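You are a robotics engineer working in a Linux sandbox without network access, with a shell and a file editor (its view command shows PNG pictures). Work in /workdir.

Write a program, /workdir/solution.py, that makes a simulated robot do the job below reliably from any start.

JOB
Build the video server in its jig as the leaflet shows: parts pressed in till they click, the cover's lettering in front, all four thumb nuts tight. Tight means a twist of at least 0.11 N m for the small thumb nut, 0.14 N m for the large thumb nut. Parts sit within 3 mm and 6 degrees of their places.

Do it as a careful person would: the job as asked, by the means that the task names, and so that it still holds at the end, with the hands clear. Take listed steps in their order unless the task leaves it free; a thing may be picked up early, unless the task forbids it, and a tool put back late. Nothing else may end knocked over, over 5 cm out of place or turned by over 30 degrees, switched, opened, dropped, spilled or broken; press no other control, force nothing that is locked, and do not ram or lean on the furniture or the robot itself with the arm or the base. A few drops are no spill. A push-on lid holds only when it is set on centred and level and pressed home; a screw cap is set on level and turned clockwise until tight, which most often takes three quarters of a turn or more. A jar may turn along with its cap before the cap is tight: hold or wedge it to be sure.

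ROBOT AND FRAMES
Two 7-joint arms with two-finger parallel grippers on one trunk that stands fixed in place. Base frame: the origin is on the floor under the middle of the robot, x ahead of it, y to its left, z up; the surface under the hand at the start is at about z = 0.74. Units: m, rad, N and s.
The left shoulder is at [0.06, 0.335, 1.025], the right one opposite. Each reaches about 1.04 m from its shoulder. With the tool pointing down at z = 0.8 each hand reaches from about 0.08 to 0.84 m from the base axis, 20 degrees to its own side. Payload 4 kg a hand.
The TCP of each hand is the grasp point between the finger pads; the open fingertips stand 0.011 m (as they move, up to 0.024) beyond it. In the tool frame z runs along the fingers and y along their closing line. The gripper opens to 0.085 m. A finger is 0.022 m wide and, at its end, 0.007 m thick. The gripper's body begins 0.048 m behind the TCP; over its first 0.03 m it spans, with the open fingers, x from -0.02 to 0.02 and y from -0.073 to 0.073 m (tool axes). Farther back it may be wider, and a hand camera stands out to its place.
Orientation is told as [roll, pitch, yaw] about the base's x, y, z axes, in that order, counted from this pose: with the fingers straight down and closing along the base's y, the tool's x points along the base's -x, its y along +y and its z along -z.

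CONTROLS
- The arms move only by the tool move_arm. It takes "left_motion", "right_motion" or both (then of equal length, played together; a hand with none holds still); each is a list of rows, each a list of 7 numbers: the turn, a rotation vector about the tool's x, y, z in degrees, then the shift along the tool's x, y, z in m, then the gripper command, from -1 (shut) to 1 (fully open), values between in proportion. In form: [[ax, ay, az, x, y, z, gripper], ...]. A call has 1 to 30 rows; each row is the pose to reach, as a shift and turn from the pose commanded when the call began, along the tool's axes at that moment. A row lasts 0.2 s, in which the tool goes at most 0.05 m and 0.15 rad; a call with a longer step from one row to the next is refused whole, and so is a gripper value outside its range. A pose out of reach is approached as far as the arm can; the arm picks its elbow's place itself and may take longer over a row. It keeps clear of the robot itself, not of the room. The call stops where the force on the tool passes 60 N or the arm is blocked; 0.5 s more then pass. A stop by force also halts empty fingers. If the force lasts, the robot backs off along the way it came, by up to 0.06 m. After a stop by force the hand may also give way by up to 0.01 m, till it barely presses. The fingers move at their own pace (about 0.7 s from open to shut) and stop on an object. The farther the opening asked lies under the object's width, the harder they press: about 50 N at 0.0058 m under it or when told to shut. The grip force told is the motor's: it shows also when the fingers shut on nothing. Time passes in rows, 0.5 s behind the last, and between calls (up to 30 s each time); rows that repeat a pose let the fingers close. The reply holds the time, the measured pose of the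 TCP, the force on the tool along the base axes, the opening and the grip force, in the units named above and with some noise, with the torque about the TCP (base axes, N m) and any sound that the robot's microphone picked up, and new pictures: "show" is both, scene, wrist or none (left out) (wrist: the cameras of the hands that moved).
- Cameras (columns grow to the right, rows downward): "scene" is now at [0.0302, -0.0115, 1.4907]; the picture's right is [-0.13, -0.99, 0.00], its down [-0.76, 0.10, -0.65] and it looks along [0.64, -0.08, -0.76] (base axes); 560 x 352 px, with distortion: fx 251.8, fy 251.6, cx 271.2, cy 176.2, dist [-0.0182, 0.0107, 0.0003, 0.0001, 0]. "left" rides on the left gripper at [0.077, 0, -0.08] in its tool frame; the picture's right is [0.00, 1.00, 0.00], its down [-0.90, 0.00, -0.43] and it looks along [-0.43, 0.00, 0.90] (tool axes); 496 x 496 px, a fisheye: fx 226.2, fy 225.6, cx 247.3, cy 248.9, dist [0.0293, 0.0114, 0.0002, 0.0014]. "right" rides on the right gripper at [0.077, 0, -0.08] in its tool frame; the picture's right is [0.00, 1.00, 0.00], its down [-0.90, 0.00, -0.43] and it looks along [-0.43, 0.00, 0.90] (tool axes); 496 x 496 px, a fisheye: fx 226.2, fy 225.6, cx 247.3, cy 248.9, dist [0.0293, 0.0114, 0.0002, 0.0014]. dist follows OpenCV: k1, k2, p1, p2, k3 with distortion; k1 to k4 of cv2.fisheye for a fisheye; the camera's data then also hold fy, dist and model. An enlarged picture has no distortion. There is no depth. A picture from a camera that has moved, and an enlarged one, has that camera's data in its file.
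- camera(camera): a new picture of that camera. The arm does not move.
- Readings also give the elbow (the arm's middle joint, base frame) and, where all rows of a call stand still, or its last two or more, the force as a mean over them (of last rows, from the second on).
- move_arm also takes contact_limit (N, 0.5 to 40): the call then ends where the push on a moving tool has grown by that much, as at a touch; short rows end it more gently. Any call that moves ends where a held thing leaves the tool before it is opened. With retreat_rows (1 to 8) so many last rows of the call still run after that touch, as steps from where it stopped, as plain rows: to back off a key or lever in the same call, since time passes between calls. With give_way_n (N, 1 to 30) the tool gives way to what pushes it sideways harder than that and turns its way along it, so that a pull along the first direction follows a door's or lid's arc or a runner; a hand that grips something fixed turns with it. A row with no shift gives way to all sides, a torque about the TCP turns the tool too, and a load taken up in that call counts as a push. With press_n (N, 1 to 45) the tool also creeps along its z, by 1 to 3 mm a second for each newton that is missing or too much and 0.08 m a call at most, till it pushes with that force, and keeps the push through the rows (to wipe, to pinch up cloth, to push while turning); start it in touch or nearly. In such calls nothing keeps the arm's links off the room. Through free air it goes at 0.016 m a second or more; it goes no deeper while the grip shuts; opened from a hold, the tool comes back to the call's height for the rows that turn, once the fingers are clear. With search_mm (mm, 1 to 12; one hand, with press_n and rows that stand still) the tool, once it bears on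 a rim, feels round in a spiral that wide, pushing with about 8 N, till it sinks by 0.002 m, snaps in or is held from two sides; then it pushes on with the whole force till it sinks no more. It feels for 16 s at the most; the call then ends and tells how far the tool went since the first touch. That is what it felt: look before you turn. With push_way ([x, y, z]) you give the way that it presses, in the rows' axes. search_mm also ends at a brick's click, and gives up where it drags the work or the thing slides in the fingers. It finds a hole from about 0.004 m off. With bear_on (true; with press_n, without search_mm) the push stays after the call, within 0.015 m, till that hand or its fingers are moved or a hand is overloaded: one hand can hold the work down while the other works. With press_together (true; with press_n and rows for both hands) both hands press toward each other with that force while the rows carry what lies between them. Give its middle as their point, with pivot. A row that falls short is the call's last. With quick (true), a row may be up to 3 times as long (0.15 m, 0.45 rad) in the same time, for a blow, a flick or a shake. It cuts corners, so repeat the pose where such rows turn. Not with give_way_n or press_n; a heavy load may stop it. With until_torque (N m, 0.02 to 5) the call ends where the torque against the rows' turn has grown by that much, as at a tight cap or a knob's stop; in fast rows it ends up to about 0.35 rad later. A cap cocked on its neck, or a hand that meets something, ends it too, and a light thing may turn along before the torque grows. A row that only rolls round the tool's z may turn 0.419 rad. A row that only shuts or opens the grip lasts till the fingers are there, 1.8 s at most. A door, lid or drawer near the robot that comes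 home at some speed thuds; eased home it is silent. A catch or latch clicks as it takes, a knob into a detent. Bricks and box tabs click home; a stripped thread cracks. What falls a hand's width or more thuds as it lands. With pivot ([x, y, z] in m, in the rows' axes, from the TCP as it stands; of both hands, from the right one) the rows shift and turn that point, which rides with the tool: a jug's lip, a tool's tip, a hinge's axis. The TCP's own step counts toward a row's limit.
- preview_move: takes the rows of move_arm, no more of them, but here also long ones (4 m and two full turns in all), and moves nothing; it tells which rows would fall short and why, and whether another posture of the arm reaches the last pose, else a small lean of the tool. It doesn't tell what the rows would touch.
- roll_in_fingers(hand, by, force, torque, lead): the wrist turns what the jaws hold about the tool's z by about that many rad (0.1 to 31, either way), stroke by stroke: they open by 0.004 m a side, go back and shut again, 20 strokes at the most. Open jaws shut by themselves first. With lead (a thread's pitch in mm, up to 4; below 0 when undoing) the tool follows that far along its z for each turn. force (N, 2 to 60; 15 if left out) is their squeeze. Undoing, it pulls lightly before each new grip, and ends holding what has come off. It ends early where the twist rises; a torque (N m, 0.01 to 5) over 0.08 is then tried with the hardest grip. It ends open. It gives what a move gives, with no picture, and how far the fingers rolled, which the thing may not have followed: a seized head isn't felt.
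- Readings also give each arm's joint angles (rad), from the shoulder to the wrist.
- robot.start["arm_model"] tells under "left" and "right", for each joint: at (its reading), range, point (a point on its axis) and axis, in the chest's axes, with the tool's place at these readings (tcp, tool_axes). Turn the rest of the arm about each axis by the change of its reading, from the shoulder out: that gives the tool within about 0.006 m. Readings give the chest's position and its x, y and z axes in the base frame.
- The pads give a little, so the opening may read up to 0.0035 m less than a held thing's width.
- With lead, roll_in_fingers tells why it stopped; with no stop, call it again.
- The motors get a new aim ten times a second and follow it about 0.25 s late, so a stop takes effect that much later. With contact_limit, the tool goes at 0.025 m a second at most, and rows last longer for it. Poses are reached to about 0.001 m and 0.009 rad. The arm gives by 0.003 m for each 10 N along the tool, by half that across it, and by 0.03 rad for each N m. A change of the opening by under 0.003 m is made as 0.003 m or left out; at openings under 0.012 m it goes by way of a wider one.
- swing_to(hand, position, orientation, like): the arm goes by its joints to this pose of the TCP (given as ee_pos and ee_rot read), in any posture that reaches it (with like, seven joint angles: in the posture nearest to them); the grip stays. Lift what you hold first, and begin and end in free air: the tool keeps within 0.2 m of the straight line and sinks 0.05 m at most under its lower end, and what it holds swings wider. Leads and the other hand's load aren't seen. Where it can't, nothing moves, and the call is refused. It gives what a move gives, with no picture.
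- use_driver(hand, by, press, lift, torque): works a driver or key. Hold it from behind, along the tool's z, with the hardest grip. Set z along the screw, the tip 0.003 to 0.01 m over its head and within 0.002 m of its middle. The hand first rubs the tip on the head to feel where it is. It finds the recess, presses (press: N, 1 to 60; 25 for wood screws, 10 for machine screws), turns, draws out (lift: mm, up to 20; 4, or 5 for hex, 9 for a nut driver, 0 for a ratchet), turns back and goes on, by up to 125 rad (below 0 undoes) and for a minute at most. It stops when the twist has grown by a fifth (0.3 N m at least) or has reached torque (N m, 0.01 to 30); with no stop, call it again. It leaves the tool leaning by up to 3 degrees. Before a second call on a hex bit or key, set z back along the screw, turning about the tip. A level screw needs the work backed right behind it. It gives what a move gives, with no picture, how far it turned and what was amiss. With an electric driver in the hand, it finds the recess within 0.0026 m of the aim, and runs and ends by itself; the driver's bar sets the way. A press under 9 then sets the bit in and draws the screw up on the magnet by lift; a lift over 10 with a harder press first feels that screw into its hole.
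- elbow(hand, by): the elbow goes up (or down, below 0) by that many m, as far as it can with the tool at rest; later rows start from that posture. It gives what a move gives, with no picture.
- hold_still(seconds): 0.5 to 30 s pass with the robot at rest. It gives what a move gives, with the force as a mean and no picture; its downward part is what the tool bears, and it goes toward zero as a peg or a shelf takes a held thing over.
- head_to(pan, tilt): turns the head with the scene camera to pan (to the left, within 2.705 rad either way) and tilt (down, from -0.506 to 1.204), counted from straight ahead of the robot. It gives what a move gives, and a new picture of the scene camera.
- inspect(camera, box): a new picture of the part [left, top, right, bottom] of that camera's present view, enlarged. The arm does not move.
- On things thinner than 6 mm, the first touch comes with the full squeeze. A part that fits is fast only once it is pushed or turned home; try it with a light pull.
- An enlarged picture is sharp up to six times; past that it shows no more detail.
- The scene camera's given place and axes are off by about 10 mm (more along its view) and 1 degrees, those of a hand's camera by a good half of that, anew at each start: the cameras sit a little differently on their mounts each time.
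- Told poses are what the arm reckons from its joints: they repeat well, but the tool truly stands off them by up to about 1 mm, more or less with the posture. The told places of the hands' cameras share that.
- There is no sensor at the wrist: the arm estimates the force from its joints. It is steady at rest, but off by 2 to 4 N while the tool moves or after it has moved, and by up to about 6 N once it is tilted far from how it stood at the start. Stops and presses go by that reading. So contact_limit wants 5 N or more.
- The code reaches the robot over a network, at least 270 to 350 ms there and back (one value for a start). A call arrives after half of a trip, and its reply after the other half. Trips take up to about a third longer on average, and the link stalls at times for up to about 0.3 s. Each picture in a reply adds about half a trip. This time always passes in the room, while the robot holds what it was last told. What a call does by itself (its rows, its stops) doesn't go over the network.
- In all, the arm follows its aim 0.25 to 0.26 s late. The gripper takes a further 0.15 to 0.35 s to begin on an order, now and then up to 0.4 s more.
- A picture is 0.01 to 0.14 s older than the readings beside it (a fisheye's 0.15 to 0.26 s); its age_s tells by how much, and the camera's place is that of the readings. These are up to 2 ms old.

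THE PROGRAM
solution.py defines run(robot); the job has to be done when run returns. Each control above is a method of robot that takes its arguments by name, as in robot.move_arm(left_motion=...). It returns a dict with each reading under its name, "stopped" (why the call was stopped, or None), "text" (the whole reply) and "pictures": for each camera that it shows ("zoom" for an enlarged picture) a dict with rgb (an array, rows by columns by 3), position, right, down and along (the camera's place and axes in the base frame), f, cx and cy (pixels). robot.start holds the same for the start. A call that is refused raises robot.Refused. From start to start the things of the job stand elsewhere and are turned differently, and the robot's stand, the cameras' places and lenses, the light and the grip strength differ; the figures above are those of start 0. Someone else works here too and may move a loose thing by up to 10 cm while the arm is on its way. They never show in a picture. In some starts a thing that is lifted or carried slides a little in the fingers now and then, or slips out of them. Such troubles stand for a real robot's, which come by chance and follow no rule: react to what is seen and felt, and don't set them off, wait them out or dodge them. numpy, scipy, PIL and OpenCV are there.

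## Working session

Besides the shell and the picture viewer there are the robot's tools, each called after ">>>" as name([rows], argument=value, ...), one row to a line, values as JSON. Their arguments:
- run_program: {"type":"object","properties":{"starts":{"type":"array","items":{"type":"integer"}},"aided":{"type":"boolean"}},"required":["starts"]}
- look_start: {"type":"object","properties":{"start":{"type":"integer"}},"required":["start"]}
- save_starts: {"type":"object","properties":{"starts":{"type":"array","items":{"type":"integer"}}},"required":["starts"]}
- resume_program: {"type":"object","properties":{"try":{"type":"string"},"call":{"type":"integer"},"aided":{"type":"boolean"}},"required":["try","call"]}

Start 0 reads:
time_s: 0.0
left_ee_pos: [0.4404, 0.132, 1.0607]
left_ee_rot: [0.0, -0.002, 0.002]
left_wrist_force: [0.0, 0.0, 0.0]
left_ft_torque: [0.0, 0.0, 0.0]
left_width: 0.0853
left_grasp_force: 0.1
left_joint angles: [0.061, 0.347, -0.595, 1.452, 0.195, 1.401, 2.478]
left_elbow: [0.2, 0.3279, 1.4222]
right_ee_pos: [0.4288, -0.1668, 1.0806]
right_ee_rot: [-0.001, -0.002, 0.002]
right_wrist_force: [0.0, 0.0, 0.0]
right_ft_torque: [0.0, 0.0, 0.0]
right_width: 0.0853
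right_grasp_force: 0.1
right_joint angles: [-0.169, 0.311, -0.805, 1.477, 0.225, 1.449, 2.505]
right_elbow: [0.1808, -0.3582, 1.427]
chest position: [-0.0002, -0.0002, 1.0247]
chest axes: [[1.0, 0.0004, 0.0], [-0.0004, 1.0, 0.0], [0.0, 0.0, 1.0]]
head pan, tilt: [-0.133, 0.869]
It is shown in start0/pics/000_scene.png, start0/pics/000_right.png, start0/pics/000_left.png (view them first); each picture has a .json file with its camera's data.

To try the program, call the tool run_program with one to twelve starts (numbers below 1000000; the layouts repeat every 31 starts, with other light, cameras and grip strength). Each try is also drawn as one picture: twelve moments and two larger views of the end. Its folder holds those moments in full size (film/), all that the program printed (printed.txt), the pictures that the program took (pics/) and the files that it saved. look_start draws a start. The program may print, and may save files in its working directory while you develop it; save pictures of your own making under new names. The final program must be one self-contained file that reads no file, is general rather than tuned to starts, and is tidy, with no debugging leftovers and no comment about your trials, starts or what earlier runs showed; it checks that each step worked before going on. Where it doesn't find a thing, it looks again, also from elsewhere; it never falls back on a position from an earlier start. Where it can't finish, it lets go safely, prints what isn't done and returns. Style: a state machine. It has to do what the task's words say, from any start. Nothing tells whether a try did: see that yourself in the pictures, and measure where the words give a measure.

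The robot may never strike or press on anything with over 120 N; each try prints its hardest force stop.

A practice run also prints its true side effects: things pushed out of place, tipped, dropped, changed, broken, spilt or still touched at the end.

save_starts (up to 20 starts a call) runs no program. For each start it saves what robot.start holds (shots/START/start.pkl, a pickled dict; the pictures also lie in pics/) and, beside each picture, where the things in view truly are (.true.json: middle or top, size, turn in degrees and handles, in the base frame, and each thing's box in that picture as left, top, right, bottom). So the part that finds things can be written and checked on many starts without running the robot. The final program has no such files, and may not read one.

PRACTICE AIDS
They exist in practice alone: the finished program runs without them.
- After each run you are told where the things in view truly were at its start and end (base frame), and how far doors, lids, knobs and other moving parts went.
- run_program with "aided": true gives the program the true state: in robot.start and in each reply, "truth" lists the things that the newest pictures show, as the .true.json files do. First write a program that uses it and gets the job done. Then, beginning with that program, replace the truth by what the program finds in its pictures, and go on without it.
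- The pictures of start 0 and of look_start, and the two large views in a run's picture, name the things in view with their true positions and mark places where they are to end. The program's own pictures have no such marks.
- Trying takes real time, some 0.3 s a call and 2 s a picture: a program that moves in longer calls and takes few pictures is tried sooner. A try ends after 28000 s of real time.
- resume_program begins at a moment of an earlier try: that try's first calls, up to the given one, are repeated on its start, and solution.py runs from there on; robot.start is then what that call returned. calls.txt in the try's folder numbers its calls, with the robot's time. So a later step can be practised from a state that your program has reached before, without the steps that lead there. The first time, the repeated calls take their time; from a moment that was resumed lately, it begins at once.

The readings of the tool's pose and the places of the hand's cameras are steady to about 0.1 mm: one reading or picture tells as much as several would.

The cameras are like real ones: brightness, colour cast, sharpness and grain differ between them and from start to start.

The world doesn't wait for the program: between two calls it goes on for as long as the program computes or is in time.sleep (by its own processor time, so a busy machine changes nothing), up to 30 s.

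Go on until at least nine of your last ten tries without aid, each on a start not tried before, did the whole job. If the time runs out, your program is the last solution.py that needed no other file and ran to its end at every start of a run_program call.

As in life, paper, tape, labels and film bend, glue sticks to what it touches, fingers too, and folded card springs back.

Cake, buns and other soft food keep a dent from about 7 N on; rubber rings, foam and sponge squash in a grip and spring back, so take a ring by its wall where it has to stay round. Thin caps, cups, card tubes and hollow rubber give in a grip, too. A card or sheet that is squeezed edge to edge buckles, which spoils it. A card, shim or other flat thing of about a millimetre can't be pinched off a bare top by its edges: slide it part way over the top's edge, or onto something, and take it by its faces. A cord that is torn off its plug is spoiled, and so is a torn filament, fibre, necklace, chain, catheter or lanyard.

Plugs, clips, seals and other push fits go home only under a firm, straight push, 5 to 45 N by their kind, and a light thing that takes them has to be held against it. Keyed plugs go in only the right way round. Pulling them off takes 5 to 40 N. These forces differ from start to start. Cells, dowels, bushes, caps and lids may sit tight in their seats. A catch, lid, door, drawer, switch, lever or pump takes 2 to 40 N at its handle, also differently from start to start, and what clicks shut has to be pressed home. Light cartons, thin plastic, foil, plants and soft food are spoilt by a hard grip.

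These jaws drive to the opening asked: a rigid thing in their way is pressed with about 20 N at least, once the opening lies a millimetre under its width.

```bash
cd /workdir; ls -laR . | head -50; cat start0/pics/*.json; nproc; free -g; python3 -V
```

```text
.:
total 16
drwxr-xr-x  4 agent agent 4096 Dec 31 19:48 .
drwxr-xr-x 22 root  root  4096 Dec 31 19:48 ..
drwxr-xr-x  2 agent agent 4096 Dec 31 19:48 pics
drwxr-xr-x  3 agent agent 4096 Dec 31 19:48 start0

./pics:
total 8
drwxr-xr-x 2 agent agent 4096 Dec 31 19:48 .
drwxr-xr-x 4 agent agent 4096 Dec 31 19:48 ..

./start0:
total 12
drwxr-xr-x 3 agent agent 4096 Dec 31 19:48 .
drwxr-xr-x 4 agent agent 4096 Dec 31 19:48 ..
drwxr-xr-x 2 agent agent 4096 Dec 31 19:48 pics

./start0/pics:
total 964
drwxr-xr-x 2 agent agent   4096 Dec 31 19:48 .
drwxr-xr-x 3 agent agent   4096 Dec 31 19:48 ..
-rw-r--r-- 1 agent agent    266 Jan  1  1970 000_left.json
-rw-r--r-- 1 agent agent 290865 Jan  1  1970 000_left.png
-rw-r--r-- 1 agent agent    271 Jan  1  1970 000_right.json
-rw-r--r-- 1 agent agent 378932 Jan  1  1970 000_right.png
-rw-r--r-- 1 agent agent    278 Jan  1  1970 000_scene.json
-rw-r--r-- 1 agent agent 287599 Jan  1  1970 000_scene.png
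{"position": [0.3636, 0.1319, 1.1405], "right": [-0.0, 1.0, -0.0002], "down": [0.9021, 0.0, 0.4314], "along": [0.4314, -0.0002, -0.9021], "f": 226.2, "cx": 247.3, "cy": 248.9, "fy": 225.6, "dist": [0.0293, 0.0114, 0.0002, 0.0014], "model": "fisheye", "age_s": 0.206}{"position": [0.3524, -0.1672, 1.1591], "right": [-0.0007, 1.0, -0.0014], "down": [0.9017, 0.0012, 0.4324], "along": [0.4324, -0.001, -0.9018], "f": 226.2, "cx": 247.3, "cy": 248.9, "fy": 225.6, "dist": [0.0293, 0.0114, 0.0002, 0.0014], "model": "fisheye", "age_s": 0.18}{"position": [0.0302, -0.0115, 1.4907], "right": [-0.1314, -0.9913, 0.0], "down": [-0.7568, 0.1003, -0.6459], "along": [0.6403, -0.0849, -0.7634], "f": 251.8, "cx": 271.2, "cy": 176.2, "fy": 251.6, "dist": [-0.0182, 0.0107, 0.0003, 0.0001, 0], "model": "radial", "age_s": 0.018}2
               total        used        free      shared  buff/cache   available
Mem:               3           0           3           0           0           3
Swap:              0           0           0
Python 3.13.15
```

View /workdir/start0/pics/000_scene.png

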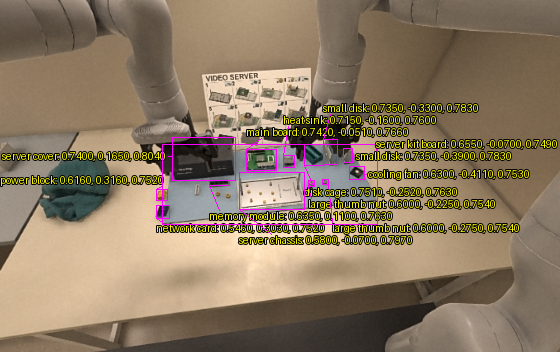

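View /workdir/start0/pics/000_right.png

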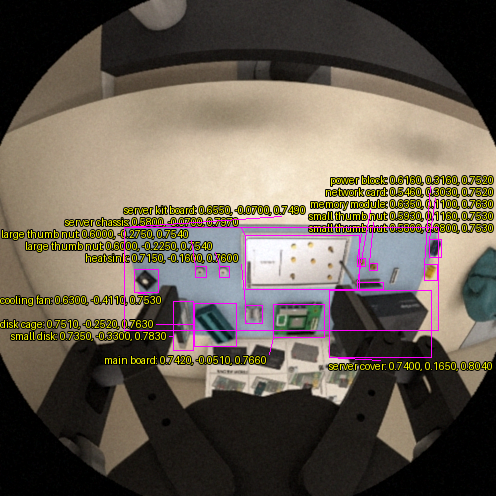

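View /workdir/start0/pics/000_left.png

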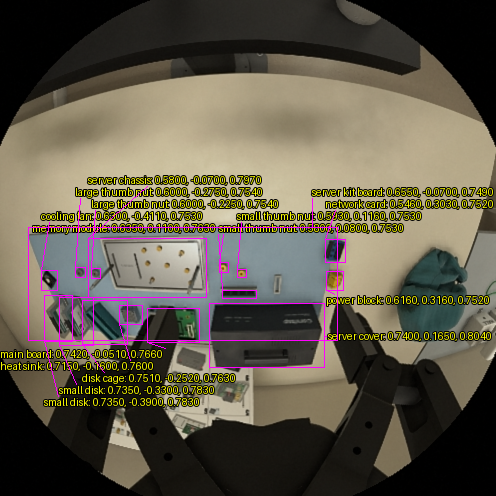

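>>> save_starts(starts=[0,1,2,3,4,5,6,7,8,9,10,11,12,13,14,15,16,17,18,19])

```text
shots/0: start.pkl, pics/000_scene.true.json, pics/000_right.true.json, pics/000_left.true.json
shots/1: start.pkl, pics/000_scene.true.json, pics/000_right.true.json, pics/000_left.true.json
shots/2: start.pkl, pics/000_scene.true.json, pics/000_right.true.json, pics/000_left.true.json
shots/3: start.pkl, pics/000_scene.true.json, pics/000_right.true.json, pics/000_left.true.json
shots/4: start.pkl, pics/000_scene.true.json, pics/000_right.true.json, pics/000_left.true.json
shots/5: start.pkl, pics/000_scene.true.json, pics/000_right.true.json, pics/000_left.true.json
shots/6: start.pkl, pics/000_scene.true.json, pics/000_right.true.json, pics/000_left.true.json
shots/7: start.pkl, pics/000_scene.true.json, pics/000_right.true.json, pics/000_left.true.json
shots/8: start.pkl, pics/000_scene.true.json, pics/000_right.true.json, pics/000_left.true.json
shots/9: start.pkl, pics/000_scene.true.json, pics/000_right.true.json, pics/000_left.true.json
shots/10: start.pkl, pics/000_scene.true.json, pics/000_right.true.json, pics/000_left.true.json
shots/11: start.pkl, pics/000_scene.true.json, pics/000_right.true.json, pics/000_left.true.json
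shots/12: start.pkl, pics/000_scene.true.json, pics/000_right.true.json, pics/000_left.true.json
shots/13: start.pkl, pics/000_scene.true.json, pics/000_right.true.json, pics/000_left.true.json
shots/14: start.pkl, pics/000_scene.true.json, pics/000_right.true.json, pics/000_left.true.json
shots/15: start.pkl, pics/000_scene.true.json, pics/000_right.true.json, pics/000_left.true.json
shots/16: start.pkl, pics/000_scene.true.json, pics/000_right.true.json, pics/000_left.true.json
shots/17: start.pkl, pics/000_scene.true.json, pics/000_right.true.json, pics/000_left.true.json
shots/18: start.pkl, pics/000_scene.true.json, pics/000_right.true.json, pics/000_left.true.json
shots/19: start.pkl, pics/000_scene.true.json, pics/000_right.true.json, pics/000_left.true.json
```

>>> look_start(start=1)

```text
time_s: 0.0
left_ee_pos: [0.499, 0.2151, 1.0053]
left_ee_rot: [0.0, 0.0, 0.0]
left_wrist_force: [0.0, 0.0, 0.0]
left_ft_torque: [0.0, 0.0, 0.0]
left_width: 0.0853
left_grasp_force: 0.1
left_joint angles: [-0.209, 0.475, -0.714, 1.499, 0.318, 1.286, 2.602]
left_elbow: [0.243, 0.3762, 1.4007]
right_ee_pos: [0.4849, -0.2457, 1.0207]
right_ee_rot: [0.0, -0.002, 0.0]
right_wrist_force: [0.0, 0.0, 0.0]
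right_ft_torque: [0.0, 0.0, 0.0]
right_width: 0.0853
right_grasp_force: 0.0
right_joint angles: [-0.522, 0.581, -1.189, 1.527, 0.543, 1.401, 2.44]
right_elbow: [0.2511, -0.451, 1.38]
chest position: [-0.0, -0.0001, 1.0248]
chest axes: [[1.0, 0.0004, 0.0], [-0.0004, 1.0, 0.0], [0.0, 0.0, 1.0]]
head pan, tilt: [-0.141, 0.869]
pictures: runs/002_start1/pics/000_scene.png, runs/002_start1/pics/000_right.png, runs/002_start1/pics/000_left.png
```

```bash
cd /workdir; cat shots/0/pics/000_scene.true.json; echo; ls shots/0/pics; python3 -c "
import pickle
d=pickle.load(open('shots/0/start.pkl','rb'))
for k,v in d.items():
    if k=='pictures':
        for c,p in v.items(): print(c,{a:(b if a!='rgb' else b.shape) for a,b in p.items()})
    else: print(k,v)
"; pip list 2>/dev/null
```

```text
{"time_s": 0.0, "things": [{"name": "main board", "centre": [0.742, -0.051, 0.766], "size": [0.114, 0.1, 0.016], "yaw": 89.0, "tilt": 0, "foot_top_z": [0.758, 0.774], "box": [246, 149, 276, 170]}, {"name": "server cover", "centre": [0.74, 0.165, 0.804], "size": [0.22, 0.12, 0.113], "yaw": -90.0, "tilt": 0, "foot_top_z": [0.748, 0.861], "box": [172, 137, 235, 180]}, {"name": "small thumb nut", "centre": [0.58, 0.08, 0.753], "size": [0.015, 0.015, 0.011], "yaw": -90.0, "tilt": 0, "foot_top_z": [0.748, 0.759]}, {"name": "small thumb nut", "centre": [0.593, 0.116, 0.753], "size": [0.015, 0.015, 0.011], "yaw": -134.0, "tilt": 0, "foot_top_z": [0.748, 0.759]}, {"name": "heat sink", "centre": [0.715, -0.16, 0.76], "size": [0.04, 0.04, 0.025], "yaw": -90.0, "tilt": 0, "foot_top_z": [0.748, 0.773], "box": [283, 155, 294, 167]}, {"name": "memory module", "centre": [0.635, 0.11, 0.763], "size": [0.068, 0.003, 0.03], "yaw": -90.0, "tilt": 0, "foot_top_z": [0.748, 0.778], "box": [209, 180, 229, 185]},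 {"name": "network card", "centre": [0.546, 0.303, 0.752], "size": [0.01, 0.044, 0.04], "yaw": 108.0, "tilt": 105, "foot_top_z": [0.738, 0.766], "box": [156, 205, 169, 218]}, {"name": "power block", "centre": [0.616, 0.316, 0.752], "size": [0.02, 0.032, 0.026], "yaw": 84.0, "tilt": 65, "foot_top_z": [0.738, 0.767], "box": [156, 189, 167, 200]}, {"name": "cooling fan", "centre": [0.63, -0.411, 0.753], "size": [0.04, 0.04, 0.01], "yaw": -49.0, "tilt": 0, "foot_top_z": [0.748, 0.758], "box": [349, 166, 364, 179]}, {"name": "disk cage", "centre": [0.751, -0.252, 0.763], "size": [0.052, 0.107, 0.03], "yaw": 117.0, "tilt": 0, "foot_top_z": [0.748, 0.778], "box": [304, 144, 323, 165]}, {"name": "small disk", "centre": [0.735, -0.33, 0.783], "size": [0.015, 0.1, 0.07], "yaw": -90.0, "tilt": 0, "foot_top_z": [0.748, 0.818], "box": [323, 139, 337, 164]}, {"name": "small disk", "centre": [0.735, -0.39, 0.783], "size": [0.015, 0.1, 0.07], "yaw": -90.0, "tilt": 0, "foot_top_z": [0.748, 0.818], "box": [343, 148, 352, 162]}, {"name": "large thumb nut", "centre": [0.6, -0.225, 0.754], "size": [0.018, 0.018, 0.012], "yaw": -90.0, "tilt": 0, "foot_top_z": [0.748, 0.76], "box": [308, 180, 314, 186]}, {"name": "large thumb nut", "centre": [0.6, -0.275, 0.754], "size": [0.018, 0.018, 0.012], "yaw": -90.0, "tilt": 0, "foot_top_z": [0.748, 0.76], "box": [322, 179, 328, 184]}, {"name": "server chassis", "centre": [0.58, -0.07, 0.797], "size": [0.22, 0.12, 0.098], "yaw": -90.0, "tilt": 0, "foot_top_z": [0.748, 0.846], "box": [239, 172, 304, 209]}, {"name": "server kit board", "centre": [0.655, -0.07, 0.749], "size": [0.74, 0.31, 0.018], "yaw": -90.0, "tilt": 0, "foot_top_z": [0.74, 0.758], "box": [162, 144, 377, 224]}]}
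000_left.json
000_left.png
000_left.true.json
000_right.json
000_right.png
000_right.true.json
000_scene.json
000_scene.png
000_scene.true.json
stopped None
text time_s: 0.0
left_ee_pos: [0.4404, 0.132, 1.0607]
left_ee_rot: [0.0, -0.002, 0.002]
left_wrist_force: [0.0, 0.0, 0.0]
left_ft_torque: [0.0, 0.0, 0.0]
left_width: 0.0853
left_grasp_force: 0.1
left_joint angles: [0.061, 0.347, -0.595, 1.452, 0.195, 1.401, 2.478]
left_elbow: [0.2, 0.3279, 1.4222]
right_ee_pos: [0.4288, -0.1668, 1.0806]
right_ee_rot: [-0.001, -0.002, 0.002]
right_wrist_force: [0.0, 0.0, 0.0]
right_ft_torque: [0.0, 0.0, 0.0]
right_width: 0.0853
right_grasp_force: 0.1
right_joint angles: [-0.169, 0.311, -0.805, 1.477, 0.225, 1.449, 2.505]
right_elbow: [0.1808, -0.3582, 1.427]
chest position: [-0.0002, -0.0002, 1.0247]
chest axes: [[1.0, 0.0004, 0.0], [-0.0004, 1.0, 0.0], [0.0, 0.0, 1.0]]
head pan, tilt: [-0.133, 0.869]
time_s 0.0
left_ee_pos [0.4404, 0.132, 1.0607]
left_ee_rot [0.0, -0.002, 0.002]
left_wrist_force [0.0, 0.0, 0.0]
left_ft_torque [0.0, 0.0, 0.0]
left_width 0.0853
left_grasp_force 0.1
left_joint angles [0.061, 0.347, -0.595, 1.452, 0.195, 1.401, 2.478]
left_elbow [0.2, 0.3279, 1.4222]
right_ee_pos [0.4288, -0.1668, 1.0806]
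right_ee_rot [-0.001, -0.002, 0.002]
right_wrist_force [0.0, 0.0, 0.0]
right_ft_torque [0.0, 0.0, 0.0]
right_width 0.0853
right_grasp_force 0.1
right_joint angles [-0.169, 0.311, -0.805, 1.477, 0.225, 1.449, 2.505]
right_elbow [0.1808, -0.3582, 1.427]
chest position [-0.0002, -0.0002, 1.0247]
chest axes [[1.0, 0.0004, 0.0], [-0.0004, 1.0, 0.0], [0.0, 0.0, 1.0]]
head pan, tilt [-0.133, 0.869]
scene {'position': array([ 0.0302, -0.0115,  1.4907]), 'right': array([-0.1314, -0.9913,  0.    ]), 'down': array([-0.7568,  0.1003, -0.6459]), 'along': array([ 0.6403, -0.0849, -0.7634]), 'f': 251.8, 'cx': 271.2, 'cy': 176.2, 'fy': 251.6, 'dist': array([-0.0182,  0.0107,  0.0003,  0.0001,  0.    ]), 'model': 'radial', 'age_s': 0.018, 'rgb': (352, 560, 3)}
right {'position': array([ 0.3524, -0.1672,  1.1591]), 'right': array([-7.0e-04,  1.0e+00, -1.4e-03]), 'down': array([0.9017, 0.0012, 0.4324]), 'along': array([ 0.4324, -0.001 , -0.9018]), 'f': 226.2, 'cx': 247.3, 'cy': 248.9, 'fy': 225.6, 'dist': array([0.0293, 0.0114, 0.0002, 0.0014]), 'model': 'fisheye', 'age_s': 0.18, 'rgb': (496, 496, 3)}
left {'position': array([0.3636, 0.1319, 1.1405]), 'right': array([-0.e+00,  1.e+00, -2.e-04]), 'down': array([0.9021, 0.    , 0.4314]), 'along': array([ 4.314e-01, -2.000e-04, -9.021e-01]), 'f': 226.2, 'cx': 247.3, 'cy': 248.9, 'fy': 225.6, 'dist': array([0.0293, 0.0114, 0.0002, 0.0014]), 'model': 'fisheye', 'age_s': 0.206, 'rgb': (496, 496, 3)}
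arm_model {'left': {'at': [0.06196, 0.34697, -0.59568, 1.45211, 0.19548, 1.40098, 2.47802], 'range': [[-3.05433, 3.05433], [-2.19911, 2.19911], [-3.05433, 3.05433], [0.03491, 2.53073], [-3.05433, 3.05433], [-2.04204, 2.04204], [-3.05433, 3.05433]], 'point': [[0.06, 0.33, -0.1284], [0.0603, 0.3354, 0.0], [0.1321, 0.3373, 0.1978], [0.1998, 0.3278, 0.3969], [0.3582, 0.1964, 0.3631], [0.4404, 0.132, 0.3453], [0.4404, 0.1319, 0.1778]], 'axis': [[0.0, 0.0, -1.0], [0.0618, 0.9981, 0.0], [0.3394, -0.021, 0.9404], [0.5779, 0.7935, -0.1908], [0.7772, -0.6064, -0.1681], [0.6152, 0.7884, 0.0006], [0.001, 0.0, -1.0]], 'slides': [False, False, False, False, False, False, False], 'tcp': [0.4406, 0.1319, 0.0358], 'tool_axes': [[-1.0, -0.001, -0.001], [-0.001, 1.0, 0.0], [0.001, 0.0, -1.0]]}, 'right': {'at': [-0.16895, 0.31084, -0.80477, 1.47637, 0.22602, 1.4481, 2.50437], 'range': [[-3.05433, 3.05433], [-2.19911, 2.19911], [-3.05433, 3.05433], [0.03491, 2.53073], [-3.05433, 3.05433], [-2.04204, 2.04204], [-3.05433, 3.05433]], 'point': [[0.06, -0.33, -0.1284], [0.0591, -0.3353, 0.0], [0.1214, -0.3524, 0.2003], [0.1813, -0.3581, 0.402], [0.3438, -0.2297, 0.3781], [0.4281, -0.1669, 0.3653], [0.4284, -0.1669, 0.1978]], 'axis': [[0.0, 0.0, 1.0], [0.1682, 0.9858, 0.0], [-0.3015, 0.0514, -0.9521], [-0.5597, 0.7988, 0.2204], [-0.7969, -0.5918, 0.1213], [-0.5964, 0.8027, -0.0021], [-0.0022, 0.001, 1.0]], 'slides': [False, False, False, False, False, False, False], 'tcp': [0.4287, -0.167, 0.0558], 'tool_axes': [[-1.0, -0.0018, -0.0022], [-0.0018, 1.0, -0.001], [0.0022, -0.001, -1.0]]}}
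```

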